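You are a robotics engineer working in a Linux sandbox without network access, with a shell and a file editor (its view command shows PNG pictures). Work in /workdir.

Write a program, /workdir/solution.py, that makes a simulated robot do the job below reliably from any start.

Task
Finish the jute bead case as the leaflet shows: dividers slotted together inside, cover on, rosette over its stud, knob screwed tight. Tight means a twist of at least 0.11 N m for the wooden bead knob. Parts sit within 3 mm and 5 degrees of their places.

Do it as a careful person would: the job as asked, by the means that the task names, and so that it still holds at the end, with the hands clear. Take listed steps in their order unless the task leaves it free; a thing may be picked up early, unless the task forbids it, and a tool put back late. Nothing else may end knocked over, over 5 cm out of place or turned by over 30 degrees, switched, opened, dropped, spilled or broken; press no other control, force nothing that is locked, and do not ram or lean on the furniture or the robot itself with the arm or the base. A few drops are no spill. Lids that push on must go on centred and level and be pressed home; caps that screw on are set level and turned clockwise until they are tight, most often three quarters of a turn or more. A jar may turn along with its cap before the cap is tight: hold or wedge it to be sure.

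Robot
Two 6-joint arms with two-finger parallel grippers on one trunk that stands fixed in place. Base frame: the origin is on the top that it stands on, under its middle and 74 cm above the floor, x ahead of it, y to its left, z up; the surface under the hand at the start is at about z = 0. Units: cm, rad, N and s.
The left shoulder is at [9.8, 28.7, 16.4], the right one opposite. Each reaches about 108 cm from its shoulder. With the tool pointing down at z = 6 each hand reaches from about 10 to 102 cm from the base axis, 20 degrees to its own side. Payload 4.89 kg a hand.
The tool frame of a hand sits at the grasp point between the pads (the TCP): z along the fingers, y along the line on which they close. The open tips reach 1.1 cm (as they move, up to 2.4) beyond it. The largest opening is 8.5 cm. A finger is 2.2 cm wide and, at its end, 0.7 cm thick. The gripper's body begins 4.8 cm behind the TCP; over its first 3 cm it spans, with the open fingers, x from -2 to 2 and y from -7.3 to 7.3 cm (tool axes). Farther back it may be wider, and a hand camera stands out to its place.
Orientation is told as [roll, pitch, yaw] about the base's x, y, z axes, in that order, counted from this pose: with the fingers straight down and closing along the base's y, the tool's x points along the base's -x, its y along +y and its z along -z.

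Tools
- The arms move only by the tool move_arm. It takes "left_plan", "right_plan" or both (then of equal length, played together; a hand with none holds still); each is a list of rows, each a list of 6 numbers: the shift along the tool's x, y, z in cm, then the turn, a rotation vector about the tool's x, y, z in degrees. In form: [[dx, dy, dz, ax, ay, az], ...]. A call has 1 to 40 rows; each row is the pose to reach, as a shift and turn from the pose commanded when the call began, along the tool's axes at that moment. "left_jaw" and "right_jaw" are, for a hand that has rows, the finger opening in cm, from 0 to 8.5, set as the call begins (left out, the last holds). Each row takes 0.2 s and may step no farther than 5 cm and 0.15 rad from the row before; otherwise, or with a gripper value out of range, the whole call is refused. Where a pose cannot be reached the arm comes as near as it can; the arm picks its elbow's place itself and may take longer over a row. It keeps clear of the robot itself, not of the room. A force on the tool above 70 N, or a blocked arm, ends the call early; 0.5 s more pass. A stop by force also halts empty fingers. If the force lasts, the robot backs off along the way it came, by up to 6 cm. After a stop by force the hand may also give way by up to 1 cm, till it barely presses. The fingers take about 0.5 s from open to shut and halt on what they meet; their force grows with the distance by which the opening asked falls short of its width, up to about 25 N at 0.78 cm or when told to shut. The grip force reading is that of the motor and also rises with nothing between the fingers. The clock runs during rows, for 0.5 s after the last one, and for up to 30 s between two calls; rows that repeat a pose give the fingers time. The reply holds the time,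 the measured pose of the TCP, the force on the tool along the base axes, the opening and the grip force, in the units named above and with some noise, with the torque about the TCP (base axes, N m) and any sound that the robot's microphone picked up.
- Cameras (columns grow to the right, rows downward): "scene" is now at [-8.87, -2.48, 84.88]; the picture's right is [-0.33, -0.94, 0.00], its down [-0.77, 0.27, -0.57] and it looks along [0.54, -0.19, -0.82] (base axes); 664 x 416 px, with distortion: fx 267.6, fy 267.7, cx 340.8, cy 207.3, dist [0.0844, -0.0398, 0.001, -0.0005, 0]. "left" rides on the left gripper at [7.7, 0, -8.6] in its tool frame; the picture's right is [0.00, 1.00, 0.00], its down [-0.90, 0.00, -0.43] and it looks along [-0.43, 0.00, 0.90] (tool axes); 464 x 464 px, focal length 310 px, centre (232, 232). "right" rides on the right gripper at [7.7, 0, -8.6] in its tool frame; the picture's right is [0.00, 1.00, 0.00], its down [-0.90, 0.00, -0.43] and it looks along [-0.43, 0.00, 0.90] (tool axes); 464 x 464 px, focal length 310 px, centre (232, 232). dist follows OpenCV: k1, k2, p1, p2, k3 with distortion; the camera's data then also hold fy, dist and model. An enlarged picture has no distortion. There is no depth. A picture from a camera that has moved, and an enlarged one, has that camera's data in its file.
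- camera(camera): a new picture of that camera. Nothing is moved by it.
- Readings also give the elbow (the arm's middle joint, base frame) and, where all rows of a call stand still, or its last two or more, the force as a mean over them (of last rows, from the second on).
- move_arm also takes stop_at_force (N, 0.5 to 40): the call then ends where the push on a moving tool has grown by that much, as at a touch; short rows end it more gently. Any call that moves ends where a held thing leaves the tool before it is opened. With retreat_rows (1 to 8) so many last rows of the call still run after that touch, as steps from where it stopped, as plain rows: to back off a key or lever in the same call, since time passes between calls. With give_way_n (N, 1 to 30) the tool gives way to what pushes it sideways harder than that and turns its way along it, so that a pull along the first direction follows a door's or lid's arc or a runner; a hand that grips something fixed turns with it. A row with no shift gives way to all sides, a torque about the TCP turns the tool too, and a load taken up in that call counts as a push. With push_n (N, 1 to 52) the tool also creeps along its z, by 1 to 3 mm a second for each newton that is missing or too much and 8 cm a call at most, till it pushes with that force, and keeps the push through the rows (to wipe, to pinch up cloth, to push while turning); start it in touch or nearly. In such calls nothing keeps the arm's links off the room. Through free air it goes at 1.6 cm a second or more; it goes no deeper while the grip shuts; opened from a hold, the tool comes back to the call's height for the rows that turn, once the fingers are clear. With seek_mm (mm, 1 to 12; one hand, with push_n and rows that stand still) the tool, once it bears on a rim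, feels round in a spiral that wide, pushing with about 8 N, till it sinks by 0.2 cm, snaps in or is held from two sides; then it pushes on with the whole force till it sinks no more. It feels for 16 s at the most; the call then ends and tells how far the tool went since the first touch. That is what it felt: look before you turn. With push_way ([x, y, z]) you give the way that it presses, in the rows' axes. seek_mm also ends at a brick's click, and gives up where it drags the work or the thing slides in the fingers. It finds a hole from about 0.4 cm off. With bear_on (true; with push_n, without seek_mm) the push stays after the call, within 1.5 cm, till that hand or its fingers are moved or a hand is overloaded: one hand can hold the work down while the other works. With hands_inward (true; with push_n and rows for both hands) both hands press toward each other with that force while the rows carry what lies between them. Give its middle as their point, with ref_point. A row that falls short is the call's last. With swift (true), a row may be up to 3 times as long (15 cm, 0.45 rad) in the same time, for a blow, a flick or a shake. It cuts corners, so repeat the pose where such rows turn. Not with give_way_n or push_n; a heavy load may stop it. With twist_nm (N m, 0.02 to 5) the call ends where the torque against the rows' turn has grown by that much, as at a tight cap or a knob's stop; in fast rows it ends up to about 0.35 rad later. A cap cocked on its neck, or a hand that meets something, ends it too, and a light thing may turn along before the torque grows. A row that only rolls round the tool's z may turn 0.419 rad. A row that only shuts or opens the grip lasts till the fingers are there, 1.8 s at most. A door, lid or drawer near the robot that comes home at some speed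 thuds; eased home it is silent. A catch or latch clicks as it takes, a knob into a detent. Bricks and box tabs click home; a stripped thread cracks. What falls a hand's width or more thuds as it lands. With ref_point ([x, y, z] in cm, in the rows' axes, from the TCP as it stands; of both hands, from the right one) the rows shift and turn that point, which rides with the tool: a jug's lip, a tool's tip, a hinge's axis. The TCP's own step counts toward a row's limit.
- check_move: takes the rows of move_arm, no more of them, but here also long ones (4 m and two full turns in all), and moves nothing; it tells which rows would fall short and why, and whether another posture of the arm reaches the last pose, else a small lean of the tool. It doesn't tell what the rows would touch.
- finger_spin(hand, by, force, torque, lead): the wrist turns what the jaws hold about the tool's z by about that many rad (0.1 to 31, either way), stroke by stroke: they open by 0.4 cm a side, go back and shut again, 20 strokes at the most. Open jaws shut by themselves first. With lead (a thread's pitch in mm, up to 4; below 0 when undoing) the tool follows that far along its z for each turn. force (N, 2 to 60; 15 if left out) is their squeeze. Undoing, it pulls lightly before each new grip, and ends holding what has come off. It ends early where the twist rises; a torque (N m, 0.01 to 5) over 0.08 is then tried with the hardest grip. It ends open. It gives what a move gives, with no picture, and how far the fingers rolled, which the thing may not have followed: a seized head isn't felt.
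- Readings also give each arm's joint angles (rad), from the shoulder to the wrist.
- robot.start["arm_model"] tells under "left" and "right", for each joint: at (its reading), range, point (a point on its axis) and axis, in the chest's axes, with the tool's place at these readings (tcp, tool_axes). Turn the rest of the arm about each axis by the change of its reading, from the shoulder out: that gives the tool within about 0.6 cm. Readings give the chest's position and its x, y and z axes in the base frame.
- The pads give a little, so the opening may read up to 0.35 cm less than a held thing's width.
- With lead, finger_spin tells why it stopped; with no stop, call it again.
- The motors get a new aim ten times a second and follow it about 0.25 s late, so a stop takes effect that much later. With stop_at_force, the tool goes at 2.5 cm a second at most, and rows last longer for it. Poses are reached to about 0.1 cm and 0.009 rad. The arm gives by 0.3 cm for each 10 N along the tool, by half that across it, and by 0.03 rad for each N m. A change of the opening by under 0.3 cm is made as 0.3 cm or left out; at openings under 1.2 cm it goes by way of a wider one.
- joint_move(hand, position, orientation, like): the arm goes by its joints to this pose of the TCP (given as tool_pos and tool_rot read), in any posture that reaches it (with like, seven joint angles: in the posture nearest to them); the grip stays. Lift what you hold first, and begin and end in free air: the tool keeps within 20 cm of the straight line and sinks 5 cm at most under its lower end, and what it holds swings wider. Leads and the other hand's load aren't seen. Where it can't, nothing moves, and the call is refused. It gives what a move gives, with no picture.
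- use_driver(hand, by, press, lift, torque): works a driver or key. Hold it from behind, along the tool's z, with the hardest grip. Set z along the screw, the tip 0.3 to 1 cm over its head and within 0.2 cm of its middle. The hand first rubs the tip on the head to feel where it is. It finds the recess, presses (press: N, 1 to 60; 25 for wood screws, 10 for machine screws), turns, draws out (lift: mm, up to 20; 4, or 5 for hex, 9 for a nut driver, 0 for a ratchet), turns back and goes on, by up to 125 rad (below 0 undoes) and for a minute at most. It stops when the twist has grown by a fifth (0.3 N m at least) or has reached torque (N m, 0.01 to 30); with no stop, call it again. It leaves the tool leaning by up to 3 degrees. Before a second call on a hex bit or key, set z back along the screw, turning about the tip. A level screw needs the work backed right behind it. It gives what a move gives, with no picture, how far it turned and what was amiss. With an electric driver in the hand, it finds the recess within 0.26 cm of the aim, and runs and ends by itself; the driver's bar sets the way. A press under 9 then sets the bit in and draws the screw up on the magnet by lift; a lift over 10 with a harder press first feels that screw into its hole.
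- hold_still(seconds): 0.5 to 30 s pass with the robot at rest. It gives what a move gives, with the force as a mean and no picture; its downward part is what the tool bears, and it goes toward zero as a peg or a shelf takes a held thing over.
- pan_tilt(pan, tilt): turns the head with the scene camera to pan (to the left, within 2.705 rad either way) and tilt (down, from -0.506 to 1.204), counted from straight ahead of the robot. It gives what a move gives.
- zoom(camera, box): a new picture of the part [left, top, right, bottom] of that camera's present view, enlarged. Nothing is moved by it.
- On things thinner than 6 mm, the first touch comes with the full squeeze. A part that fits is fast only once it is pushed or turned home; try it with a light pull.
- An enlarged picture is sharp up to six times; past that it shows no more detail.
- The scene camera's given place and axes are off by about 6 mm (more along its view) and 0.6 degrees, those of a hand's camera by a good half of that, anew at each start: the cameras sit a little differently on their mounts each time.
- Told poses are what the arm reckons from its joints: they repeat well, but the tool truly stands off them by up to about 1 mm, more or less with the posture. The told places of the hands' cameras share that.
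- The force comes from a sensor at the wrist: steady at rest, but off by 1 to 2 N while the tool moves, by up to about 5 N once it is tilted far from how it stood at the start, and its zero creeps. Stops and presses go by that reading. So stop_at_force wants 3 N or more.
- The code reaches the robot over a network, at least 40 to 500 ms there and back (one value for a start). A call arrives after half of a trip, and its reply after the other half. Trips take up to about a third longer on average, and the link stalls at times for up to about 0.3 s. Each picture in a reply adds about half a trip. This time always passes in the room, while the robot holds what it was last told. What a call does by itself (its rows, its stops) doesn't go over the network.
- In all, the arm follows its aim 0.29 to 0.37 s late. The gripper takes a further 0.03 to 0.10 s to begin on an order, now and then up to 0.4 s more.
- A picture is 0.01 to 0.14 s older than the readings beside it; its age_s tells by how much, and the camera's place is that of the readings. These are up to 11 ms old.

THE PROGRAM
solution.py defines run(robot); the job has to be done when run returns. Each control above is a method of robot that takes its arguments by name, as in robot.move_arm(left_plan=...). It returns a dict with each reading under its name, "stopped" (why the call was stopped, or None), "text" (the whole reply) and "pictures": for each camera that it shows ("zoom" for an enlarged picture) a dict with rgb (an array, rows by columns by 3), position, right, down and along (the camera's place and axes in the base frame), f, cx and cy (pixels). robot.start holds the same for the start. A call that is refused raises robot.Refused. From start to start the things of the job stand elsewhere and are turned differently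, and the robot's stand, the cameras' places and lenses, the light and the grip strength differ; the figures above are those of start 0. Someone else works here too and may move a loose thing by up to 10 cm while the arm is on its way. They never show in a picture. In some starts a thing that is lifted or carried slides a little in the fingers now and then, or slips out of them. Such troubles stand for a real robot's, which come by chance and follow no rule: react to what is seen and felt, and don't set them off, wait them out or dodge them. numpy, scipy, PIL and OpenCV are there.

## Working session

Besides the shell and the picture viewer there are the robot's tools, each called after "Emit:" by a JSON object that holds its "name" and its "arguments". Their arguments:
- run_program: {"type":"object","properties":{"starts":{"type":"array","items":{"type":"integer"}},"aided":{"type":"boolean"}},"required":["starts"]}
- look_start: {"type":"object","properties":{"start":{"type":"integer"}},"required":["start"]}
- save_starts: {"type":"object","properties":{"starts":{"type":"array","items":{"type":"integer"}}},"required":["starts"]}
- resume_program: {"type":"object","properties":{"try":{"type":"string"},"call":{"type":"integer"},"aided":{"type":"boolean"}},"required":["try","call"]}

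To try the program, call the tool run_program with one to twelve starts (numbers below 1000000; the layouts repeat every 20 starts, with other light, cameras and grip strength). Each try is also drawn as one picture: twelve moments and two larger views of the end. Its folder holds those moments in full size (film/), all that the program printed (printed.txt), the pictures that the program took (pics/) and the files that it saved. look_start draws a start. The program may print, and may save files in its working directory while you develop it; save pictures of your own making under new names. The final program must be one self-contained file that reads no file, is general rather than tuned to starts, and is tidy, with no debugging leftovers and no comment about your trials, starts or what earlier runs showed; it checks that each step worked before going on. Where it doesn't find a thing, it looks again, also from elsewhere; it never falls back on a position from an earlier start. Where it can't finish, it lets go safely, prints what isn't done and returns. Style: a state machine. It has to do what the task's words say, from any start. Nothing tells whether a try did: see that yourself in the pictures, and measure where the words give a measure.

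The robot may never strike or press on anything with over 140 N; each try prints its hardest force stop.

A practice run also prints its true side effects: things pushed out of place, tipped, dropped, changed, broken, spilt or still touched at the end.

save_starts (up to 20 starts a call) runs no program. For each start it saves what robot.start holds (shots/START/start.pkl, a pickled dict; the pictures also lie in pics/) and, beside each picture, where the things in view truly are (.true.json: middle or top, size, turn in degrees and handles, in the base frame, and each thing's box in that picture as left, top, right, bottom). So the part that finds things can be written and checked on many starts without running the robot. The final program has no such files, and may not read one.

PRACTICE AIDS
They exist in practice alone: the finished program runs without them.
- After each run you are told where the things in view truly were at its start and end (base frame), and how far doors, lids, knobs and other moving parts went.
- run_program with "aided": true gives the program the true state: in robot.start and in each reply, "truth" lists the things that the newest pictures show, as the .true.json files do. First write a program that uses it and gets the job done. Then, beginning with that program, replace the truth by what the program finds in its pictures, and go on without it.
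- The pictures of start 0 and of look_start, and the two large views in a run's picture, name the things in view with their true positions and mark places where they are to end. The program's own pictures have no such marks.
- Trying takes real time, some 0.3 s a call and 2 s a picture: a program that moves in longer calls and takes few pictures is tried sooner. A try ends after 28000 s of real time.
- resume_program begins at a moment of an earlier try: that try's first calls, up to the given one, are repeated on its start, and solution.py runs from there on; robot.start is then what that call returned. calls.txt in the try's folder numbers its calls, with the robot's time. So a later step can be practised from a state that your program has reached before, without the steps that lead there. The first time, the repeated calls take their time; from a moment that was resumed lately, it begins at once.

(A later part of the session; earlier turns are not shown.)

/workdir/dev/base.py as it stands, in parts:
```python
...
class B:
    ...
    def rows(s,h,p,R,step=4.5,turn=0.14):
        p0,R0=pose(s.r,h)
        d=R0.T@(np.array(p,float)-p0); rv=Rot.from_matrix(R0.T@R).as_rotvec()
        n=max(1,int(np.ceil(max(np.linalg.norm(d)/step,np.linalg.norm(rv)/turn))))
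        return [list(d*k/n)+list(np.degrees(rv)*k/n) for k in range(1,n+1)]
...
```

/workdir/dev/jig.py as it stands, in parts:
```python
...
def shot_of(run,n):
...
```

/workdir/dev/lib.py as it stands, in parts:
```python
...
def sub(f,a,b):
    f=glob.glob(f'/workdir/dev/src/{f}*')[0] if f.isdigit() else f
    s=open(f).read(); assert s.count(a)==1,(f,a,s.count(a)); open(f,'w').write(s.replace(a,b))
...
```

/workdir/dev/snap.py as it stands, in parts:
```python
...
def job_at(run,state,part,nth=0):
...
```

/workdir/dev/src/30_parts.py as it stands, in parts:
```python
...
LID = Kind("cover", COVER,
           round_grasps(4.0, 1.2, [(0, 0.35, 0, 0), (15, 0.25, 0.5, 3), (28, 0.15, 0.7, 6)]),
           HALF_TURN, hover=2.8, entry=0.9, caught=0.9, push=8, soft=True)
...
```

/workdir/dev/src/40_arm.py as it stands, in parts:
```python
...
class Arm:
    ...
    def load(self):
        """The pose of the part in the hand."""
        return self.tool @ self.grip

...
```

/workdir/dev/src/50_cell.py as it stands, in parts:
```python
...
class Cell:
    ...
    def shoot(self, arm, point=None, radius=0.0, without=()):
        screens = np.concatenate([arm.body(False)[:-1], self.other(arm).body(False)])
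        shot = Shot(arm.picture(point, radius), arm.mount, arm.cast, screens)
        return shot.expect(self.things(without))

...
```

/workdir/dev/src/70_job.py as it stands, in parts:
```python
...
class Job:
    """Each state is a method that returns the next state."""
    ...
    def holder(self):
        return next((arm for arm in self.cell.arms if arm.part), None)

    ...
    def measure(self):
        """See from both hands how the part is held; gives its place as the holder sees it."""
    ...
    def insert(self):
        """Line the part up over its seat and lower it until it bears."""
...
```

```bash
cd /workdir && cat dev/src/10* dev/src/60*
```

```text
"""Finish the jute bead case: dividers, cover, rosette and knob, in the leaflet's order.

Parts are found by fitting edge models to the hand cameras' pictures. A state machine takes
each part through find, grasp, carry, align, insert and check, and goes back to an earlier
state whenever a picture or a reading shows that a step has not worked.

Lengths are in cm. A pose is a 4 x 4 matrix; a box is the matrix that maps the cube
[-1, 1]^3 onto it. Most functions take stacks of them.
"""
import itertools
from collections import Counter
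from contextlib import suppress
from dataclasses import dataclass, replace

import cv2
import numpy as np
from numpy.linalg import inv, norm
from scipy.ndimage import map_coordinates
from scipy.optimize import least_squares
from scipy.spatial.transform import Rotation

X, Y, Z = np.eye(3)
CUBE = np.array(list(itertools.product((-1.0, 1.0), repeat=3)))


# ------------------------------------------------------------------------------- geometry

def unit(v):
    return v / np.maximum(norm(v, axis=-1, keepdims=True), 1e-9)


def frame(position=(0, 0, 0), axes=np.eye(3)):
    position, axes = np.asarray(position, float), np.asarray(axes, float)
    pose = np.zeros(np.broadcast_shapes(position.shape[:-1], axes.shape[:-2]) + (4, 4))
    pose[..., :3, :3], pose[..., :3, 3], pose[..., 3, 3] = axes, position, 1
    return pose


def shift(x=0.0, y=0.0, z=0.0):
    return frame(np.stack(np.broadcast_arrays(x, y, z), -1))


def rotation(vector):
    matrices = Rotation.from_rotvec(np.reshape(vector, (-1, 3))).as_matrix()
    return matrices.reshape(np.shape(vector)[:-1] + (3, 3))


def turn(axis, degrees):
    return frame(axes=rotation(np.multiply.outer(np.radians(degrees), axis)))


def from_step(step):
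    """The pose that a shift and a rotation vector lead to."""
    return frame(step[..., :3], rotation(step[..., 3:]))


def to_step(pose):
    vector = Rotation.from_matrix(pose[..., :3, :3].reshape(-1, 3, 3)).as_rotvec()
    return np.concatenate([pose[..., :3, 3], vector.reshape(pose.shape[:-2] + (3,))], -1)


def swing(a, b):
    """The rotation vector that turns direction a into direction b the short way."""
    axis = np.cross(a, b)
    angle = np.arctan2(norm(axis, axis=-1), np.sum(a * b, -1))
    return unit(axis + 1e-8 * X) * angle[..., None]


def spun_level(pose):
    """The pose turned about its own z until its y lies level."""
    return pose @ turn(Z, np.degrees(np.arctan2(pose[2, 1], pose[2, 0])))


def degrees_between(a, b):
    return np.degrees(np.arccos(np.clip(np.sum(unit(a) * unit(b), -1), -1, 1)))


def carry(pose, points):
    return points @ np.swapaxes(pose[..., :3, :3], -1, -2) + pose[..., None, :3, 3]


def combos(*ranges):
    return np.array(list(itertools.product(*ranges)), float).T


def box(x, y, z):
    limits = np.sort(np.array([x, y, z], float))
    return frame(limits.mean(1), np.diag(np.diff(limits)[:, 0] / 2))


def beam(a, b, radius):
    """A box round the link from a to b."""
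    along = unit(b - a)
    side = unit(np.cross(along, Z + 1e-3 * X))
    half = norm(b - a, axis=-1, keepdims=True) / 2 + radius
    axes = np.stack([along * half, side * radius, np.cross(along, side) * radius], -1)
    return frame((a + b) / 2, axes)


def clearance(movers, obstacles, horizon=2.0):
    """The least gap between each set of boxes (N, K) and the obstacles (J) or (N, J)."""
    def bounds(boxes):
        return boxes[..., :3, 3], np.abs(boxes[..., :3, :3]).sum(-1)

    obstacles = np.broadcast_to(obstacles, (len(movers),) + obstacles.shape[-3:])
    (mid_a, half_a), (mid_b, half_b) = bounds(movers[:, :, None]), bounds(obstacles[:, None])
    n, k, j = np.nonzero((np.abs(mid_a - mid_b) < half_a + half_b + horizon).all(-1))
    a, b = np.swapaxes(movers[n, k, :3, :3], 1, 2), np.swapaxes(obstacles[n, j, :3, :3], 1, 2)
    crossed = np.cross(a[:, :, None], b[:, None]).reshape(-1, 9, 3)
    axes = unit(np.concatenate([a, b, crossed], 1))
    apart = np.abs(axes @ (movers[n, k, :3, 3:] - obstacles[n, j, :3, 3:]))[..., 0]
    reach = np.abs(axes @ np.swapaxes(np.concatenate([a, b], 1), 1, 2)).sum(-1)
    gaps = np.where(norm(axes, axis=-1) > 0.5, apart - reach, -np.inf).max(1, initial=-np.inf)
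    least = np.full(len(movers), horizon, float)
    np.minimum.at(least, n, gaps)
    return least


def ray_depth(origin, rays, solid):
    """How many ray lengths from the origin each ray meets the box; inf where it misses."""
    back = inv(solid)
    start, rays = origin @ back[:3, :3].T + back[:3, 3], rays @ back[:3, :3].T
    rays = np.where(np.abs(rays) < 1e-9, 1e-9, rays)
    middle, half = -start / rays, 1 / np.abs(rays)
    near, far = (middle - half).max(-1), (middle + half).min(-1)
    return np.where((near < far) & (near > 0), near, np.inf)


# --------------------------------------------------------------------- looking for things

def level_poses(xs, ys, z, yaws):
    x, y, yaw = combos(xs, ys, yaws)
    return shift(x, y, z) @ turn(Z, yaw)


def varied(poses, radius, grain):
    """The indices of the poses that differ from all earlier ones by about the grain."""
    keys = np.hstack([poses[:, :3, 3], radius / 2 * poses[:, :3, 2]]) / grain
    return np.sort(np.unique(np.rint(keys), axis=0, return_index=True)[1])


def most_likely(shape, shots, seeds, blur, count=400):
    """The seeds that a quick look with a few of the shape's edges favours."""
    return seeds[np.argsort(-scores(shape.thinned(50), shots, seeds, blur))[:count]]


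def variants(shape, poses):
    """Poses that are easily mistaken for these: close by, turned over, or slid along."""
    flipped = np.concatenate([poses, poses @ turn(X, 180)])
    found = [scatter(poses, leeway(0.2, 5), 100), flipped]
    if shape.sides:
        found.append((flipped[:, None] @ shift(np.arange(-7, 7, 0.25))).reshape(-1, 4, 4))
    return np.concatenate(found)


def resting_fits(cell, part, shots, seeds):
    """The distinct fits of a part that lies among the known things; the best comes first."""
    shape = part.kind.shape
    seeds = most_likely(shape, shots, seeds[cell.may_rest(part, seeds, 0.5)], 0.25, 3000)
    seeds = seeds[varied(seeds, shape.radius, 0.4)[:600]]
    fits = best_fits(shape, shots, seeds, leeway(0.6, 15), 0.25, 60)
    for polish in (True, False):
        poses = np.reshape([fit.pose for fit in fits], (-1, 4, 4))
        possible = cell.may_rest(part, poses, 0.3)
        fits, poses = list(itertools.compress(fits, possible)), poses[possible]
        fits = [fits[index] for index in varied(poses, shape.radius, 1.5)[:6]]
        if polish:
            for fit in list(fits):
                fits += best_fits(shape, shots, variants(shape, fit.pose[None]), leeway(0.4, 10),
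                                  0.1, 8)
            fits.sort(key=lambda fit: -fit.score)
    return fits


def grounded(cell, part, shots, pose):
    """The pose, fitted anew at the height at which the part rests on what is under it."""
    shape = replace(part.kind.shape, roughness=0.1)
    poses = scatter(pose, leeway((0.1, 0.1, 0.3), 2.5), 3000)
    poses = poses[clearance(poses[:, None] @ shape.boxes, cell.things([part]), 0) > -0.1]
    if not len(poses) or abs(poses[:, 2, 3].min() + 0.08 - pose[2, 3]) > 0.45:
        return pose
    resting = shift(z=0.08) @ poses[poses[:, 2, 3].argmin()]
    return fit_near(shape, shots, resting, leeway((0.25, 0.25, 0.01), 3), 300).pose


def register(shot, shape, pose):
    """Correct the camera's pose by a thing whose pose is known; gives that thing's fit."""
    fit = fit_near(shape, [shot], pose, leeway(0.15, 0.1), 200)
    if fit.seen and fit.expected[0] > 20:
        shot.camera = pose @ inv(fit.pose) @ shot.camera
    return fit


def best_level(shape, shots, seeds, blur):
    """The best fits of a thing that stands level, from a grid of seeds."""
    play = leeway((2 * blur, 2 * blur, 0.05), (0.1, 0.1, 4))
    return best_fits(shape, shots, most_likely(shape, shots, seeds, blur), play, blur)


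def mounted(shots, mount):
    for shot in shots:
        shot.camera = shot.told @ mount
    return shots


def reconcile(views, board):
    """The camera's mount and the board's pose that agree best with these views of the case."""
    guess = frame((*board[:2, 3], 0), board[:3, :3])
    spread = np.array([0.5] * 3 + [0.008] * 3 + [2, 2, 0.03, 0.001, 0.001, 0.1])

    def poses(x):
        return from_step(x[:6]), nudged(guess, x[6:])

    def misfit(x):
        mount, board = poses(x)
        return np.concatenate([root @ difference(told @ mount @ seen, board)
                               for told, seen, root in views] + [x / spread])

    return poses(least_squares(misfit, np.zeros(12)).x)


def calibrate(shots, board):
    """The camera's true place on its mount, and the board's pose, from views of the case.

    The rim's edges are easily mistaken for each other, so at first any view may be left out.
    """
    mount = np.eye(4)
    for play, tries, count in ((leeway(0.8, (1, 1, 2)), 2000, 3), (leeway(0.1, 0.3), 600, 4)):
        fits = [(shot, fit_near(CASE, [shot], board, play, tries)) for shot in mounted(shots, mount)]
        views = [(shot.told, inv(shot.camera) @ fit.pose, np.linalg.cholesky(fit.information).T)
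                 for shot, fit in fits if fit.support > 0.75 and fit.expected[0] > 50]
        if len(views) < 3:
            raise Setback("the case was not seen well enough to calibrate a camera")
        choices = itertools.combinations(views, min(count, len(views)))
        mount, board = max((reconcile(some, board) for some in choices),
                           key=lambda it: scores(CASE, mounted(shots, it[0]), it[1][None], 0.07))
    return mount, board


def colour_cast(shots, board):
    """How far a camera's colours are off, going by the grey board beside the case."""
    points = carry(board, rectangle(26, 18, BOARD_TOP, 0)[:, :3])
    pixels = [(shot, shot.project(points[shot.sees(points)])[0].astype(int)) for shot in shots]
    greys = np.vstack([shot.colours[at[:, 1], at[:, 0]] for shot, at in pixels])
    return np.median(greys, 0) * (0, 1, 1)


def red_spots(shot, shape, count=4):
    """Where lines of sight to things of this size and reddish colour meet the surface behind."""
    height, width = shot.depth.shape
    radius = shape.boxes[0, 0, 0]
    redness = cv2.GaussianBlur(shot.colours[..., 1] - 0.3 * shot.unlike(shape.colour), (0, 0), 2)
    u, v = 2 * np.float32(np.meshgrid(np.arange(width), np.arange(height)))
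    size = np.float32(radius * shot.f / shot.depth)

    def around(scale):
        return np.sort([cv2.remap(redness, u + size * float(scale * np.cos(a)),
                                  v + size * float(scale * np.sin(a)), cv2.INTER_LINEAR,
                                  borderMode=cv2.BORDER_REPLICATE)
                        for a in np.arange(10) * np.pi / 5], 0)

    contrast = cv2.GaussianBlur(around(0.6)[2:].mean(0) - around(1.6)[-3], (0, 0), 1.5)
    points = shot.eye + shot.rays(np.dstack([u, v])) * shot.depth[..., None]
    contrast[(points[..., 2] > 11) | (shot.depth > 100)] = 0
    spots = []
    for _ in range(count):
        at = np.unravel_index(contrast.argmax(), contrast.shape)
        if contrast[at] > 0.06:
            spots.append(points[at])
        contrast[np.hypot(u - u[at], v - v[at]) < 2 * size[at]] = 0
    return spots


def round_poses(shape, shots):
    """Poses of a red round part at the spots in the shots, with its axis any way."""
    rng, seeds, radius = np.random.default_rng(0), [NO_BOXES], shape.boxes[0, 0, 0]
    for shot in shots:
        for point in red_spots(shot, shape):
            back = unit(shot.eye - point)
            centres = (point + np.outer(rng.uniform(0.2, 2.0, 900) / max(back[2], 0.5), back)
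                       + rng.normal(size=(900, 3)) * 0.12 * radius)
            axes = unit(rng.normal(size=(900, 3)) * (1, 1, radius ** 2 / 1.4))
            seeds.append(frame(centres, rotation(swing(Z, axes))))
    return np.concatenate(seeds)


def straight_edges(shape, shots):
    """The ends of straight edges in space, from the segments that pairs of shots share."""
    runs = [(shot.eye, shot.rays(shot.edge_map(shape).segments())) for shot in shots]
    found = [np.zeros((0, 2, 3))]
    for (eye, rays), (other_eye, other_rays) in itertools.combinations(runs, 2):
        i, j = np.indices((len(rays), len(other_rays))).reshape(2, -1)
        eyes, pairs = np.array([eye, other_eye]), np.stack([rays[i], other_rays[j]], 1)
        planes = unit(np.cross(pairs[:, ::-1, 0], pairs[:, ::-1, 1]))
        slant = np.einsum("nsek,nsk->nse", pairs, planes)
        depth = np.sum((eyes[::-1] - eyes) * planes, -1)[..., None] / (slant + 1e-12)
        ends = (eyes[:, None] + depth[..., None] * pairs).reshape(-1, 4, 3)
        along = np.cross(planes[:, 0], planes[:, 1])
        reach = np.einsum("nek,nk->ne", ends, unit(along))
        spans = np.sort(reach.reshape(-1, 2, 2))
        shared = spans[..., 1].min(1) - spans[..., 0].max(1)
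        good = ((norm(along, axis=1) > 0.15) & (shared > 2) & (shared > 0.3 * np.ptp(reach, axis=1))
                & (depth > 5).all((1, 2)) & (np.abs(ends[..., 2] - 6) < 6.6).all(1))
        outer = np.stack([reach.argmin(1), reach.argmax(1)], 1)
        found.append(np.take_along_axis(ends, outer[..., None], 1)[good])
    return np.concatenate(found)


def flat_poses(shape, shots, count=250):
    """Poses that lay a side of the shape along one of the straight edges that the shots show."""
    ends = straight_edges(shape, shots)
    if not len(ends):
        return NO_BOXES
    lengths = norm(ends[:, 1] - ends[:, 0], axis=1)
    lines = frame(ends.mean(1), rotation(swing(X, unit(ends[:, 1] - ends[:, 0]))))
    rod = Shape(line(-1.5 * X, 1.5 * X, Z, -Z, 0.3), NO_BOXES, shape.contrasts)
    merit = scores(rod, shots, lines, 0.1) * lengths ** 0.3 * (lengths < 2.2 * shape.radius)
    best = np.argsort(-merit)[:count]
    seeds = []
    for (side, length), end in itertools.product(shape.sides, (-0.5, 0, 0.5)):
        placed = lines[best] @ shift(end * (length - lengths[best]))
        seeds.append(placed[:, None] @ turn(X, np.arange(0, 360, 9)) @ inv(side))
    return np.reshape(seeds, (-1, 4, 4))
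```

```bash
cd /workdir && for r in 83 88; do sed -n '/^\[close\] cover/,/^\[find\] rosette/p' runs/048_start$r/log.txt | cut -c1-200 | sed 's/ cpu=.*//'; echo; done
```

```text
[close] cover #188 t=355.5
   #189 f50 close cover x1 sup 1.20 st 0.00 [139]/[215] sc 80 [ 34.23 -19.79   3.21] tilt 0.3 yaw 75.8  ERR [-0.07  0.01  0.01] true tilt 0 yaw 76
[carry_over] cover #193 t=365.4
[align] cover #197 t=373.2
   #202 f51 measure jute x1 sup 0.84 st 0.00 [12]/[20] sc 7 [32.31  0.5   3.52] tilt 0.0 yaw 90.0  ERR [-0.29  0.    0.02] true tilt 0 yaw -90
   #202 f52 measure cover x2 sup 0.98 st 0.00 [85 74]/[150 151] sc 77 [32.65  0.53 10.48] tilt 1.5 yaw 90.5  ERR [ 0.05 -0.07 -0.02] true tilt 0 yaw 91
   #202 f53 measure cover x2 sup 0.99 st 0.00 [86 73]/[150 150] sc 78 [32.65  0.51 10.48] tilt 1.5 yaw 90.5  ERR [ 0.05 -0.09 -0.02] true tilt 0 yaw 91
[insert] cover #202 t=379.8
   #206 move_arm right [32.24, 0.51, 9.6] F [0.8, 0.9, 0.1] w 3.43 stopped in row 11 (right hand): the force on the tool changed by as much as was asked; the commanded pose now lies on the row's line,
[release] cover #206 t=392.9
[check] cover #208 t=396.4
   #210 f54 check cover x2 sup 1.00 st 0.00 [108  97]/[194 186] sc 99 [32.35  0.62  8.03] tilt 3.6 yaw 88.9  ERR [-0.05  0.02 -0.07] true tilt 4 yaw 89
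   #210 f55 check cover x2 sup 0.85 st 0.00 [87 93]/[194 196] sc 71 [32.31  0.58  7.68] tilt 0.1 yaw 88.9  ERR [-0.09 -0.02 -0.42] true tilt 4 yaw 89
Setback: the cover is not seen in its place
[find] cover #210 t=396.4
   #214 f56 spot [113, 76, 55] cover x2 sup 1.01 st 0.00 [112  98]/[194 191] sc 113 [32.4   0.65  8.06] tilt 4.0 yaw 89.1  ERR [ 0.    0.05 -0.04] true tilt 4 yaw 89
[reach] cover #214 t=403.6
[close] cover #218 t=419.1
   #219 f57 close cover x1 sup 1.19 st 0.00 [138]/[214] sc 78 [32.42  0.65  8.07] tilt 3.7 yaw 88.9  ERR [ 0.02  0.05 -0.03] true tilt 4 yaw 89
[carry_over] cover #223 t=428.4
[align] cover #225 t=430.6
   #230 f58 measure jute x1 sup 0.56 st 0.00 [8]/[20] UNSEEN sc 3 [32.38  0.5   3.52] tilt 0.0 yaw 90.0  ERR [-0.12  0.    0.02] true tilt 0 yaw -90
   #230 f59 measure cover x2 sup 0.93 st 0.00 [78 65]/[142 142] sc 63 [32.61  0.44 11.01] tilt 0.8 yaw 89.1  ERR [0.11 0.04 0.51] true tilt 0 yaw 89
   #230 f60 measure cover x2 sup 0.94 st 0.00 [83 62]/[142 141] sc 64 [32.6   0.51 10.92] tilt 0.4 yaw 89.1  ERR [0.1  0.11 0.42] true tilt 0 yaw 89
[insert] cover #230 t=436.9
   #232 move_arm left [32.56, 0.43, 9.6] F [0.7, -0.4, 0.6] w 3.31 stopped in row 10 (left hand): the force on the tool changed by as much as was asked; the commanded pose now lies on the row's line, 
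[release] cover #232 t=446.1
[check] cover #234 t=449.6
   #236 f61 check cover x2 sup 1.02 st 0.00 [123 101]/[214 191] sc 107 [32.53  0.49  7.89] tilt 1.2 yaw 90.4  ERR [ 0.03 -0.01  0.19] true tilt 0 yaw 90
   #236 f62 check cover x2 sup 1.07 st 0.00 [131 104]/[215 191] sc 118 [32.51  0.52  7.75] tilt 0.2 yaw 90.3  ERR [0.01 0.02 0.05] true tilt 0 yaw 90
The cover is seen 0.5 mm and 0.4 degrees from its place.
[find] rosette #236 t=449.6

[close] cover #188 t=330.3
   #189 f51 close cover x1 sup 1.14 st 0.00 [123]/[200] sc 69 [ 36.55 -20.37   3.16] tilt 0.5 yaw 117.0  ERR [ 0.05  0.03 -0.04] true tilt 0 yaw -63
[carry_over] cover #193 t=339.9
[align] cover #197 t=347.2
   #202 f52 measure jute x1 sup 0.08 st 0.00 [1]/[20] UNSEEN sc -3 [32.59  0.46  3.51] tilt 0.0 yaw 89.9  ERR [ 0.09 -0.04  0.01] true tilt 0 yaw -90
   #202 f53 measure cover x2 sup 0.88 st 0.00 [75 62]/[157 129] sc 57 [32.62  0.45 10.31] tilt 2.4 yaw 89.3  ERR [ 0.02 -0.05 -0.19] true tilt 0 yaw -90
   #202 f54 measure cover x2 sup 0.92 st 0.00 [73 69]/[154 129] sc 62 [32.62  0.37 10.34] tilt 2.3 yaw 89.4  ERR [ 0.02 -0.13 -0.16] true tilt 0 yaw -90
[insert] cover #202 t=352.6
   #205 move_arm right [32.45, 0.63, 9.61] F [-0.4, -0.8, 1.3] w 3.25 stopped in row 12 (right hand): the force on the tool changed by as much as was asked; the commanded pose now lies on the row's li
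[release] cover #205 t=363.0
[check] cover #207 t=366.2
   #209 f55 check cover x2 sup 1.00 st 0.00 [ 87 113]/[174 196] sc 100 [32.8   0.33  8.21] tilt 3.2 yaw 87.6  ERR [ 0.1  -0.07  0.11] true tilt 4 yaw -92
   #209 f56 check cover x2 sup 0.82 st 0.00 [76 93]/[187 195] sc 64 [32.8   0.33  8.03] tilt 1.1 yaw 87.6  ERR [ 0.1  -0.07 -0.07] true tilt 4 yaw -92
Setback: the cover is not seen in its place
[find] cover #209 t=366.2
   #213 f57 spot [118, 49, 42] cover x2 sup 1.04 st 0.00 [ 97 113]/[173 202] sc 118 [32.8   0.27  8.14] tilt 4.0 yaw 87.5  ERR [ 0.1  -0.13  0.04] true tilt 4 yaw -92
[reach] cover #213 t=373.1
[close] cover #217 t=385.3
   #218 f58 close cover x1 sup 1.07 st 0.00 [118]/[205] sc 59 [32.75  0.34  8.14] tilt 3.9 yaw 87.5  ERR [ 0.05 -0.06  0.04] true tilt 4 yaw -92
[carry_over] cover #222 t=395.1
[align] cover #224 t=397.1
   #229 f59 measure jute x1 sup 0.00 st 0.00 [0]/[0] UNSEEN sc 0 [32.56  0.46  3.51] tilt 0.0 yaw 89.9  ERR [-0.04 -0.04  0.01] true tilt 0 yaw -90
   #229 f60 measure cover x2 sup 1.12 st 0.00 [83 93]/[148 144] sc 97 [32.57  0.41 10.45] tilt 1.6 yaw 90.1  ERR [0.07 0.01 0.05] true tilt 1 yaw -90
   #229 f61 measure cover x2 sup 1.14 st 0.00 [83 98]/[148 145] sc 101 [32.56  0.42 10.43] tilt 1.6 yaw 90.1  ERR [0.06 0.02 0.03] true tilt 1 yaw -90
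[insert] cover #229 t=402.6
   #231 move_arm left [32.56, 0.46, 9.3] F [0.0, -0.5, 1.0] w 3.25 stopped in row 13 (left hand): the force on the tool changed by as much as was asked; the commanded pose now lies on the row's line, 
[release] cover #231 t=413.2
[check] cover #233 t=416.5
   #235 f62 check cover x2 sup 1.01 st 0.00 [105 120]/[202 210] sc 108 [32.59  0.5   7.68] tilt 0.2 yaw 90.1  ERR [-0.01  0.   -0.02] true tilt 0 yaw -90
   #235 f63 check cover x2 sup 1.01 st 0.00 [105 120]/[202 210] sc 108 [32.59  0.51  7.68] tilt 0.2 yaw 90.1  ERR [-0.01  0.01 -0.02] true tilt 0 yaw -90
The cover is seen 0.6 mm and 0.3 degrees from its place.
[find] rosette #235 t=416.5
```

```bash
cd /workdir && for b in 025 026 034 044 048; do echo $b $(cat runs/${b}_*/log.txt | grep -c "cover is not seen in its place") / $(ls -d runs/${b}_* | wc -l); done; cat > /tmp/c.py <<'E'
import sys,pickle,glob,numpy as np
sys.path.insert(0,'dev'); import lib
np.set_printoptions(precision=2,suppress=True,linewidth=200)
def desc(p,t):
    c=p[:3,3]+p[:3,2]*1.6; yaw=(np.degrees(np.arctan2(p[1,0],p[0,0]))-t['yaw']+90)%180-90
    return np.array([*(c-t['centre']),np.degrees(np.arccos(min(p[2,2],1)))-t['tilt'],yaw])
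A=[];B=[]
for r in sorted(glob.glob('runs/034_*')+glob.glob('runs/044_*')+glob.glob('runs/048_*')):
    try: S=[pickle.loads(x) for x in pickle.load(open(r+'/snap.pkl','rb'))]; st,calls=pickle.load(open(r+'/calls.pkl','rb'))
    except Exception: continue
    for a,b in zip(S,S[1:]):
        if a['state']=='align' and a['part']==5 and b['state']=='insert':
            arm=[x for x in a['arms'] if x['part']==5][0]; arm2=[x for x in b['arms'] if x['part']==5][0]
            t=[t for c in calls[a['n']:b['n']] if isinstance(c[2],dict) for t in c[2].get('truth',[]) if 'cover' in t['name']][-1]
            A.append(desc(arm2['tool']@arm['grip'],t)); B.append(desc(arm2['tool']@arm2['grip'],t))
            print(r[5:],A[-1],B[-1],t['tilt'], 'toolyaw %.0f'%np.degrees(np.arctan2(-arm2['tool'][1,0],-arm2['tool'][0,0])))
print(np.sqrt(np.mean(np.square(A),0)),np.sqrt(np.mean(np.square(B),0))); print(t)
E
python3 /tmp/c.py
```

```text
025 0 / 8
026 0 / 12
034 1 / 12
044 0 / 12
048 2 / 11
034_start42 [-0.11 -0.02  0.01  0.18 -0.18] [-0.05 -0.09  0.01  1.26 -0.12] 0 toolyaw -0
034_start43 [-0.07 -0.02  0.02  0.1  -1.19] [-0.03 -0.01  0.13  0.41 -0.67] 0 toolyaw 30
034_start44 [-0.07 -0.08  0.01  0.19  1.45] [-0.12 -0.07 -0.04  2.36  0.96] 0 toolyaw 106
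034_start45 [-0.08 -0.01  0.1   0.17 -0.07] [-0.02 -0.08 -0.1   2.63  0.34] 0 toolyaw 15
034_start46 [-0.07  0.11  0.41  0.27 -1.74] [-0.02 -0.01  0.03  0.48  0.73] 0 toolyaw -45
034_start47 [-0.05 -0.08  0.09 -0.9  -0.1 ] [-0.06 -0.02  0.02 -0.1  -0.05] 1 toolyaw -0
034_start48 [ 0.04  0.03  0.11 -0.94 -0.32] [ 0.    0.06  0.06  0.1  -0.67] 1 toolyaw -15
034_start49 [-0.05  0.    0.08  0.12 -1.1 ] [-0.03  0.01  0.2   1.35 -0.22] 0 toolyaw 30
034_start50 [-0.12 -0.03  0.04  0.04  0.4 ] [-0.14 -0.03  0.11  0.61  0.31] 0 toolyaw 1
034_start51 [-0.02  0.01  0.15  0.04 -1.21] [ 0.05  0.01  0.16  0.5  -0.46] 0 toolyaw 30
034_start52 [-0.09 -0.05  0.01  0.27  0.72] [-0.08 -0.07  0.05  1.08 -0.03] 0 toolyaw 15
034_start53 [-0.11  0.01 -0.02 -0.71  0.51] [-0.12  0.01  0.05 -0.76  0.48] 1 toolyaw 0
044_start60 [-0.08 -0.1   0.17 -0.82 -1.02] [ 0.02 -0.12  0.3   0.15 -0.32] 1 toolyaw 30
044_start61 [-0.11 -0.04 -0.02  0.11  1.03] [-0.14 -0.03  0.04  0.17  1.28] 0 toolyaw 15
044_start62 [ 0.    0.02  0.56 -0.82 -8.26] [ 0.02  0.05  0.09  1.58 -0.09] 1 toolyaw -1
044_start63 [-0.12 -0.06  0.07  0.36 -1.2 ] [-0.03 -0.05  0.09  0.4  -0.18] 0 toolyaw 30
044_start64 [-0.   -0.12  0.01  0.22  0.66] [-0.09  0.16  0.12  1.21 -0.99] 0 toolyaw 105
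044_start65 [-0.03 -0.06 -0.    0.13  0.7 ] [-0.06 -0.06  0.11  2.1   0.91] 0 toolyaw 15
044_start66 [-0.03  0.02 -0.01  0.29 -0.09] [-0.08  0.06  0.04  0.37 -0.16] 0 toolyaw -45
044_start68 [-0.07  0.06 -0.01 -0.86 -0.56] [-0.16  0.07  0.15 -0.68 -0.82] 1 toolyaw -15
044_start69 [ 0.9   0.46  0.15  0.31 -0.32] [0.12 0.11 0.12 2.   0.19] 0 toolyaw 30
044_start70 [-0.03 -0.06  0.05  0.14  0.08] [ 0.01 -0.05  0.    0.6  -0.03] 0 toolyaw 0
044_start71 [ 0.04  0.06  0.08  0.36 -0.03] [0.08 0.   0.1  0.9  0.17] 0 toolyaw 30
048_start81 [-0.    0.02  0.09  0.09 -0.09] [-0.05  0.03  0.12  0.79 -0.38] 0 toolyaw 15
048_start83 [-0.04 -0.08  0.    0.13 -1.01] [ 0.05 -0.09 -0.02  1.48 -0.46] 0 toolyaw 30
048_start83 [0.   0.09 0.04 0.24 0.68] [0.1  0.11 0.42 0.42 0.12] 0 toolyaw -30
048_start84 [-0.01 -0.07  0.05  0.14  0.9 ] [ 0.02 -0.01  0.09  0.48 -0.71] 0 toolyaw 105
048_start85 [ 0.02  0.05  0.05  0.2  -0.14] [-0.03 -0.05 -0.14  1.33  0.2 ] 0 toolyaw 15
048_start86 [-0.09  0.01  0.44  0.19  3.25] [-0.06 -0.1   0.    0.59  0.55] 0 toolyaw -45
048_start87 [-0.08  0.    0.09  0.23  0.32] [-0.09  0.02  0.09  0.5   0.22] 0 toolyaw 0
048_start88 [-0.04  0.   -0.11  0.24 -0.11] [ 0.02 -0.13 -0.16  2.28 -0.6 ] 0 toolyaw -15
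048_start88 [ 0.04 -0.01  0.12 -0.84  0.11] [0.06 0.02 0.03 0.58 0.08] 1 toolyaw -45
048_start89 [-0.08 -0.08  0.08  0.25  2.76] [-0.12 -0.16  0.07  1.78  0.68] 0 toolyaw 30
048_start90 [-0.    0.02  0.02  0.01  0.02] [-0.01  0.1   0.04  0.08 -0.14] 0 toolyaw 0
048_start91 [-0.03  0.03 -0.01  0.05 -1.33] [ 0.02 -0.01  0.09  0.69 -0.73] 0 toolyaw 30
048_start92 [-0.05 -0.07  0.06 -0.79  0.61] [-0.02 -0.02  0.1   0.41  0.14] 1 toolyaw 15
[0.16 0.09 0.15 0.43 1.72] [0.07 0.07 0.13 1.15 0.53]
{'name': 'bead case cover', 'centre': [32.5, 0.5, 10.5], 'size': [16.4, 11.4, 4.6], 'yaw': -91.0, 'tilt': 1, 'foot_top_z': [8.1, 12.9]}
```

```bash
cd /workdir && sed -n '/^class Shot/,$p' dev/src/20*
```

```text
class Shot:
    """A picture with its camera's pose."""

    def __init__(self, picture, mount=np.eye(4), cast=0.0, screens=np.zeros((0, 4, 4))):
        axes = np.stack([picture[name] for name in ("right", "down", "along")], 1)
        self.told = frame(picture["position"], Rotation.from_matrix(axes).as_matrix())
        self.camera = self.told @ mount
        self.f, self.centre = picture["f"], np.array([picture["cx"], picture["cy"]]) - 0.5
        self.rgb = np.asarray(picture["rgb"])
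        self.size = np.array(self.rgb.shape[1::-1])
        red, green, blue = np.log(self.rgb.astype(np.float32) + 24).transpose(2, 0, 1)
        self.colours = np.dstack([(red + green + blue) / 3, 2 * (red - green),
                                  (red + green) / 2 - blue]) - np.float32(cast)
        self.screens, self.maps = screens, {}
        self.squeeze = np.eye(4)  # how a hand deforms the part that is looked for
        self.depth = np.full(self.size[::-1] // 2 + 1, np.inf)

    @property
    def eye(self):
        return self.camera[:3, 3]

    def edge_map(self, shape):
        if shape.contrasts not in self.maps:
            self.maps[shape.contrasts] = EdgeMap(self.colours, shape.contrasts)
        return self.maps[shape.contrasts]

    def unlike(self, colour):
        """Which pixels are plainly not of this colour, with allowance for glare."""
        if colour not in self.maps:
            _, red, yellow = cv2.GaussianBlur(self.colours, (0, 0), 1.5).transpose(2, 0, 1)
            hue, saturation = np.degrees(np.arctan2(yellow, red)), np.hypot(red, yellow)
            (low, high, least), peak = colour, self.rgb.max(2)
            off = np.maximum(low - hue, hue - high)
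            self.maps[colour] = np.where(peak > 235, (off > 25) & (saturation > 0.1),
                                         ((off > 0) | (saturation < least)) & (peak > 30))
        return self.maps[colour]

    def stains(self, shape, poses):
        """For each pose: how many points of the skin show in a wrong colour, and how many show."""
        poses = self.squeeze @ poses
        points = carry(poses, shape.skin[:, :3])
        normals = shape.skin[:, 6:9] @ np.swapaxes(poses[:, :3, :3], 1, 2)
        showing = (np.sum(unit(self.eye - points) * normals, -1) > 0.3) & self.sees(points)
        u, v = np.rint(self.project(points)[0] * showing[..., None]).astype(int).T
        return (self.unlike(shape.colour)[v, u].T & showing).sum(1), showing.sum(1)

    def project(self, points):
        local = (points - self.eye) @ self.camera[:3, :3]
        depth = np.maximum(local[..., 2], 1e-3)
        return local[..., :2] / depth[..., None] * self.f + self.centre, depth

    def rays(self, pixels):
        flat = (pixels - self.centre) / self.f
        return np.concatenate([flat, np.ones_like(flat[..., :1])], -1) @ self.camera[:3, :3].T

    def expect(self, boxes):
        """Note how far each line of sight runs before it meets a known thing or an arm."""
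        height, width = self.depth.shape
        rays = self.rays(2.0 * np.dstack(np.meshgrid(np.arange(width), np.arange(height))))
        depth = np.full((height, width), 500, np.float32)
        for solid in np.concatenate([boxes, self.screens]):
            pixels, ahead = self.project(carry(solid, CUBE))
            if ahead.max() < 0.5:
                continue
            if ahead.min() < 0.5:
                pixels = np.array([(0, 0), self.size])
            low = np.clip(pixels.min(0) / 2, 0, (width, height)).astype(int)
            high = np.clip(pixels.max(0) / 2 + 2, 0, (width, height)).astype(int)
            part = np.s_[low[1]:high[1], low[0]:high[0]]
            depth[part] = np.minimum(depth[part], ray_depth(self.eye, rays[part], solid))
        self.depth = cv2.erode(depth, np.ones((3, 3), np.uint8))
        return self

    def sees(self, points):
        pixels, depth = self.project(points)
        inside = ((pixels > 2) & (pixels < self.size - 3)).all(-1)
        u, v = np.moveaxis(np.where(inside[..., None], pixels / 2 + 0.5, 0).astype(int), -1, 0)
        return inside & (depth < self.depth[v, u] + 0.5)

    def match(self, shape, poses, blur):
        """Pair the edges that would show at each pose with the nearest ones in the picture.

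        Gives, for each pair: the pose's index, the edge's point, the direction across it,
        the gap that way in cm, how well it is matched, and how well it would be by chance.
        """
        poses = self.squeeze @ poses
        n, s = np.nonzero(shape.showing((inv(poses) @ self.camera[:, 3])[:, :3]))
        axes = poses[n, :3, :3]
        points = np.einsum("kij,kj->ki", axes, shape.edges[s, :3]) + poses[n, :3, 3]
        seen = self.sees(points)
        n, points, axes, rows = n[seen], points[seen], axes[seen], shape.edges[s[seen]]
        direction = unit(np.einsum("kij,kj->ki", axes, rows[:, 3:6]))
        across = np.cross(unit(points - self.eye), direction)
        length = norm(across, axis=1)
        across = unit(across)
        pixels, depth = self.project(points)
        normal = unit(across @ self.camera[:3, :2])
        edges = self.edge_map(shape)
        k = np.rint(np.arctan2(normal[:, 1], normal[:, 0]) / np.pi * edges.BINS).astype(int)
        where = (k % edges.BINS, *np.rint(pixels.T[::-1]).astype(int))
        nearest = edges.nearest[where]
        offset = edges.points[nearest] - pixels
        gap = np.sum(offset * normal, 1)
        slack = np.maximum(blur * self.f / depth, 0.8)
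        miss = gap ** 2 + np.maximum(np.sum(offset ** 2, 1) - gap ** 2 - 1, 0) / 4
        quality = edges.weight[nearest] / (1 + miss / slack ** 2 / 2) ** 2
        if rows[:, 13:].any():
            outward = np.where(rows[:, 12:13] > 0, rows[:, 6:9] + rows[:, 9:12],
                               np.cross(rows[:, 3:6], rows[:, 6:9]))
            outward = np.einsum("kij,kj,ki->k", axes, outward, across)
            change = np.einsum("kc,kcd,kd->k", rows[:, 13:], edges.slopes[nearest], normal)
            quality[outward * change > 0] = 0
        chance = 0.7 * (1 - np.exp(-2 * slack * edges.clutter[where]))
        return (n, carry(inv(self.squeeze), points), across @ self.squeeze[:3, :3],
                gap * depth / self.f, quality * length, chance * length, length)


@dataclass
class Fit:
    pose: np.ndarray
    score: float
    found: np.ndarray  # edge points, in each shot
    expected: np.ndarray
    stained: float  # the share of the skin that has a wrong colour
    information: np.ndarray
    shape: Shape

    @property
    def support(self):
        """The share of the edges that are found; about 1 where the pose is the true one."""
        return self.found.sum() / max(self.expected.sum(), 15) / self.shape.clarity

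    @property
    def seen(self):
        """Enough edges are found, and neither the colour nor half of the shots speak against it."""
        agreeing = self.found + 3 > 0.45 * self.shape.clarity * self.expected
        return (self.support > 0.62 and self.stained < self.shape.mottling
                and np.sum(~agreeing) < np.sum(agreeing & (self.found > 5)))


def evidence(shape, shots, poses, blur):
    """For each shot and pose: the score, the edges found and expected, and the stains."""
    totals = np.zeros((5, len(shots), len(poses)))
    for (i, shot), start in itertools.product(enumerate(shots), range(0, len(poses), 1000)):
        some = np.s_[start:start + 1000]
        n, *_, quality, chance, length = shot.match(shape, poses[some], blur)
        for total, value in zip(totals, (quality - chance / 2 - 0.15 * length, quality, length)):
            total[i] += np.bincount(n + start, value, len(poses))
        if shape.colour:
            totals[3:, i, some] = shot.stains(shape, poses[some])
    totals[0] -= 0.7 * totals[3]
    return totals


def scores(shape, shots, poses, blur):
    return evidence(shape, shots, poses, blur)[0].sum(0)


def leeway(shifts, degrees, axes=np.eye(3)):
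    """How far a pose may lie from a guess, along and about these axes of the base frame."""
    spread = np.concatenate([np.broadcast_to(shifts, 3), np.radians(np.broadcast_to(degrees, 3))])
    return np.kron(np.eye(2), axes) * spread


def nudged(poses, steps):
    """The poses shifted, and turned about their own origins, along the base frame's axes."""
    return frame(poses[..., :3, 3] + steps[..., :3], rotation(steps[..., 3:]) @ poses[..., :3, :3])


def difference(poses, others):
    """The steps that nudge the poses onto the others."""
    return to_step(frame(others[..., :3, 3] - poses[..., :3, 3],
                         others[..., :3, :3] @ np.swapaxes(poses[..., :3, :3], -1, -2)))


def settle(shape, shots, poses, anchors, play, blur):
    """One Gauss-Newton step for each pose, tied to its anchor by the leeway."""
    stiffness = np.zeros((len(poses), 6, 6))
    pull = np.zeros((len(poses), 6))
    for shot in shots:
        n, points, across, gap, quality, _, _ = shot.match(shape, poses, blur)
        rows = np.hstack([across, np.cross(points - poses[n, :3, 3], across)])
        weighted = rows * (quality / (2 * blur + 0.05) ** 2)[:, None]
        limits = np.searchsorted(n, range(len(poses) + 1))
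        for i, (low, high) in enumerate(zip(limits, limits[1:])):
            stiffness[i] += weighted[low:high].T @ rows[low:high]
            pull[i] += weighted[low:high].T @ gap[low:high]
    prior = inv(play @ play.T)
    pull += difference(poses, anchors) @ prior
    return nudged(poses, np.linalg.solve(stiffness + prior, pull[..., None])[..., 0]), stiffness


def best_fits(shape, shots, seeds, play, blur, keep=40, anchor=None):
    """Fit the shape from the most promising seeds; the best fit comes first."""
    if not len(seeds):
        return []
    poses = seeds[np.argsort(-scores(shape, shots, seeds, blur))[:keep]]
    anchors = poses if anchor is None else anchor
    for blur in np.repeat(np.geomspace(blur, shape.roughness, 4), 3):
        poses, stiffness = settle(shape, shots, poses, anchors, play, blur)
    score, found, expected, stains, skin = evidence(shape, shots, poses, shape.roughness)
    fits = map(Fit, poses, score.sum(0), found.T, expected.T, stains.sum(0) / (skin.sum(0) + 4),
               stiffness, itertools.repeat(shape))
    return sorted(fits, key=lambda fit: -fit.score)


def scatter(poses, play, count):
    """Poses strewn about the given ones, most of them close by."""
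    steps = np.random.default_rng(0).normal(size=(count, 6)) * np.linspace(0, 1.2, count)[:, None]
    return nudged(np.reshape(poses, (-1, 1, 4, 4)), steps @ play.T).reshape(-1, 4, 4)


def fit_near(shape, shots, guess, play, tries=600):
    """The best fit within about the leeway of the guess."""
    blur = np.clip(0.2 * norm(play[:3], 2), 0.07, 0.25)
    best = best_fits(shape, shots, scatter(guess, play, tries), play, blur, 24, guess)[0]
    for trust in (0.003, 0.02):
        doubt = np.linalg.cholesky(inv(trust * best.information + inv(play @ play.T)))
        again = best_fits(shape, shots, scatter(best.pose, doubt, tries // 2), play, 0.07, 16, guess)
        best = max(best, again[0], key=lambda fit: fit.score)
    return best
```

```bash
cd /workdir && sed -n 1,25p dev/jig.py; ls runs/048_start88/pics | sed -n 40,50p
```

```text
"""jig.py RUN pic... : rectified top views at given heights, in the board frame; or boxes overlay"""
import sys,pickle,json,numpy as np,cv2
sys.path.insert(0,'/workdir/dev'); import lib; lib.load(globals())
def shot_of(run,n):
    st,calls=pickle.load(open(run+'/calls.pkl','rb'))
    snaps=[pickle.loads(s) for s in pickle.load(open(run+'/snap.pkl','rb'))]
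    s=[x for x in snaps if x['n']<=n][-1]
    if s['board'] is None or s['state'] in('survey','calibrate'): s=[x for x in snaps if x['state']=='take_stock'][0]
    name,kw,r=calls[n-1]; (c,p),=r['pictures'].items()
    import glob
    fs=sorted((f for f in glob.glob(run+'/pics/*.png') if not f.split('/')[-1].startswith('000')),key=lambda f:int(f.split('/')[-1].split('_')[0]))
    k=sum(len(x[2].get('pictures',{})) for x in calls[:n-1] if not isinstance(x[2],str))
    a=s['arms'][kw['camera']=='right']
    sh=Shot(dict(p,rgb=cv2.imread(fs[k])[...,::-1].copy()),a['mount'],a['cast'])
    return sh,s,calls
def draw(sh,boxes,scale=2,col=(0,255,0)):
    im=cv2.resize(sh.rgb,None,fx=scale,fy=scale,interpolation=cv2.INTER_CUBIC)
    for b in boxes:
        P,d=sh.project(carry(b,CUBE)); P=(P+.5)*scale-.5
        if d.min()<1: continue
        for i in range(8):
            for j in range(i):
                if np.sum(CUBE[i]!=CUBE[j])==1 and (CUBE[i][2]>0 or CUBE[j][2]>0): cv2.line(im,tuple(map(int,P[i]*16)),tuple(map(int,P[j]*16)),col,1,cv2.LINE_AA,4)
    return im
if __name__=='__main__':
074_left.png
081_zoom.json
081_zoom.png
082_zoom.json
082_zoom.png
086_zoom.json
086_zoom.png
092_zoom.json
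092_zoom.png
095_zoom.json
095_zoom.png
```

```bash
cd /workdir && cat > dev/remeasure.py <<'E'
"""remeasure.py PART runs... : replays Job.measure on saved pictures with the present source; errors of the part relative to its seat"""
import sys,pickle,glob,numpy as np,io,contextlib
sys.path.insert(0,'/workdir/dev'); import snap,jig
np.set_printoptions(precision=2,suppress=True,linewidth=200)
part=int(sys.argv[1]); rows=[]
for r in sys.argv[2:]:
    try: S=[pickle.loads(x) for x in pickle.load(open(r+'/snap.pkl','rb'))]; st,calls=pickle.load(open(r+'/calls.pkl','rb'))
    except Exception: continue
    nth=-1
    for a,b in zip(S,S[1:]):
        if a['state']=='align' and a['part']==part:
            nth+=1
            if b['state']!='insert': continue
            m,j=snap.job_at(r,'align',part,nth); cell=j.cell
            for arm,d in zip(cell.arms,b['arms']): arm.tool,arm.aim,arm.width=d['tool'],d['aim'],d['width']
            pics={calls[n][1]['camera']:n+1 for n in range(a['n'],b['n']) if calls[n][0] in('zoom','camera')}
            def picture(arm,*x):
                n=pics[arm.side]; (c,p),=calls[n-1][2]['pictures'].items(); return dict(p,rgb=jig.shot_of(r,n)[0].rgb)
            m.Arm.picture=picture; m.Arm.follow=lambda *x,**k:True
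            m.Cell.look=lambda c,arm,points,radius,distance,unlike,apart,without,face:c.shoot(arm,None,0,without) if arm.side in pics else None
            try: place=j.measure()
            except m.Setback as e: print(r[5:],e); continue
            T=[t for c in calls[:b['n']] if isinstance(c[2],dict) for t in c[2].get('truth',[])]
            last=lambda n:[t for t in T if n in t['name']][-1]
            t,tc=last({5:'cover',6:'rosette',7:'knob'}[part]),last('jute' if part==5 else 'cover'); p=j.holder.load
            yaw=lambda q:np.degrees(np.arctan2(q[1,0],q[0,0]))
            e=np.array([*((p[:3,3]-t['centre'])-(place[:3,3]-tc['centre']))[:2],p[2,3]+1.6*(part==5)-t['centre'][2],np.degrees(np.arccos(min(abs(p[2,2]),1))),(yaw(p)-t['yaw']-yaw(place)+tc['yaw']+90)%180-90,*(place[:2,3]-tc['centre'][:2])])
            rows.append(e)
            if np.abs(e[:2]).max()>.13 or e[3]>1.6: print(r[5:],e,t['tilt'])
print(len(rows),'rms',np.sqrt(np.mean(np.square(rows),0)),'mean',np.mean(rows,0))
E
time python3 dev/remeasure.py 5 runs/034_* runs/044_* runs/048_*
```

```text
034_start44 [-0.   -0.09 -0.04  2.36  0.67 -0.1  -0.04] 0
034_start45 [-0.12 -0.16 -0.09  2.17  0.52  0.04  0.07] 0
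034_start46 [-0.01 -0.14  0.03  0.48  0.57 -0.03  0.13] 0
034_start50 [-0.14 -0.01  0.11  0.61  0.06  0.02 -0.03] 0
034_start51 [ 0.19  0.05  0.16  0.51 -0.5  -0.15 -0.05] 0
034_start52 [-0.14  0.01  0.05  1.08 -0.02  0.03 -0.07] 0
044_start61 [-0.16 -0.04  0.04  0.17  1.2   0.02  0.01] 0
044_start62 [ 0.03  0.02  0.09  2.58  0.12 -0.08  0.03] 1
044_start64 [-0.05  0.18  0.12  1.21 -0.99 -0.05  0.01] 0
044_start65 [ 0.07  0.    0.11  2.1   0.9  -0.07 -0.06] 0
044_start66 [-0.11  0.16  0.04  0.37 -0.    0.02 -0.1 ] 0
044_start68 [-0.17  0.1   0.15  0.2  -1.03  0.02 -0.02] 1
044_start69 [0.03 0.06 0.12 2.   0.39 0.05 0.01] 0
044_start70 [ 0.01 -0.13 -0.    0.62 -0.08 -0.02  0.08] 0
048_start83 [ 0.3  -0.11 -0.02  1.46 -0.43 -0.28  0.  ] 0
048_start88 [-0.1  -0.09 -0.16  2.28 -0.54  0.06 -0.04] 0
048_start89 [-0.11 -0.16  0.02  1.56  1.1  -0.02 -0.01] 0
36 rms [0.1  0.08 0.13 1.24 0.51 0.07 0.04] mean [-0.01 -0.01  0.07  1.03  0.02 -0.02 -0.  ]
real	3m10.280s
user	5m22.761s
sys	0m3.379s
```

```bash
cd /workdir && cat runs/04[48]_*/log.txt | grep "measure stud" | grep -o "\]/\[[0-9]*\]" | tr -d '[]/' | sort -n | paste -sd' '; cat runs/04[48]_*/log.txt | grep "measure jute" | grep -o "\]/\[[0-9]*\]" | tr -d '[]/' | sort -n | paste -sd' '
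cat > /tmp/e.py <<'E'
import sys; sys.path.insert(0,'dev')
from lib import sub,between
sub('70','(0.3, 6, 6)','(0.2, 0.25, 6)')
sub('70','''        base = fits[0].pose if fits[0].seen else base
''','''        if fits[0].seen and part.kind is not LID:  # the cover hides the case from its own hand
            base = fits[0].pose
''')
E
python3 /tmp/e.py; export OMP_NUM_THREADS=1 OPENBLAS_NUM_THREADS=1; time python3 dev/remeasure.py 5 runs/034_* runs/044_* runs/048_*
```

```text
32 33 33 33 34 34 34 34 34 34 35 35 35 35 35 36 36 36 36 36 36 37 37 37 37 37 37 37 37 37 37 37 37 37 37 37 40 40 40 43 44 44 44 44
0 0 0 0 18 20 20 20 20 20 20 20 20 20 20 20 20 20 20 20 20 20 20 20 58 76 78 79 79 79 79 79 80 80 81 81 81 82 83 84 85 85 86 86 86 86 86 86 86 86 86 86 86 86 87 87 87 87 87 88 88 88 88 88 88 88 88 88 88 89 89 89 89 89 89 89 89 89 89 89 89 89 90 90 90 90 90 90 90 90 90 90 90 91 91 91 91 92 92 92 92 92 92 92 92 92 92 92 92 93 93 93 94 94 94 94 94 95 95 95 95 95 96 96 96 97 97 98 98 100 100 101 101 101 103 103 103
034_start44 [ 0.18  0.05  0.11  0.09 -1.3  -0.1  -0.04] 0
034_start45 [-0.08 -0.19 -0.28  0.19  0.48  0.04  0.07] 0
034_start50 [-0.15 -0.01  0.11  0.15  0.04  0.02 -0.03] 0
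034_start52 [-0.15  0.02  0.07  0.4   0.65  0.03 -0.07] 0
044_start61 [-0.16 -0.04  0.05  0.11  1.21  0.02  0.01] 0
044_start66 [-0.11  0.15  0.04  0.32  0.01  0.02 -0.1 ] 0
044_start68 [-0.17  0.1   0.15  0.14 -1.03  0.02 -0.02] 1
044_start70 [ 0.02 -0.13  0.    0.31 -0.06 -0.02  0.08] 0
048_start89 [-0.1  -0.18  0.02  0.45  0.86 -0.02 -0.01] 0
36 rms [0.09 0.08 0.15 0.28 0.56 0.05 0.04] mean [-0.02 -0.01  0.07  0.25 -0.01 -0.01 -0.  ]
real	3m3.032s
user	3m0.197s
sys	0m2.995s
```

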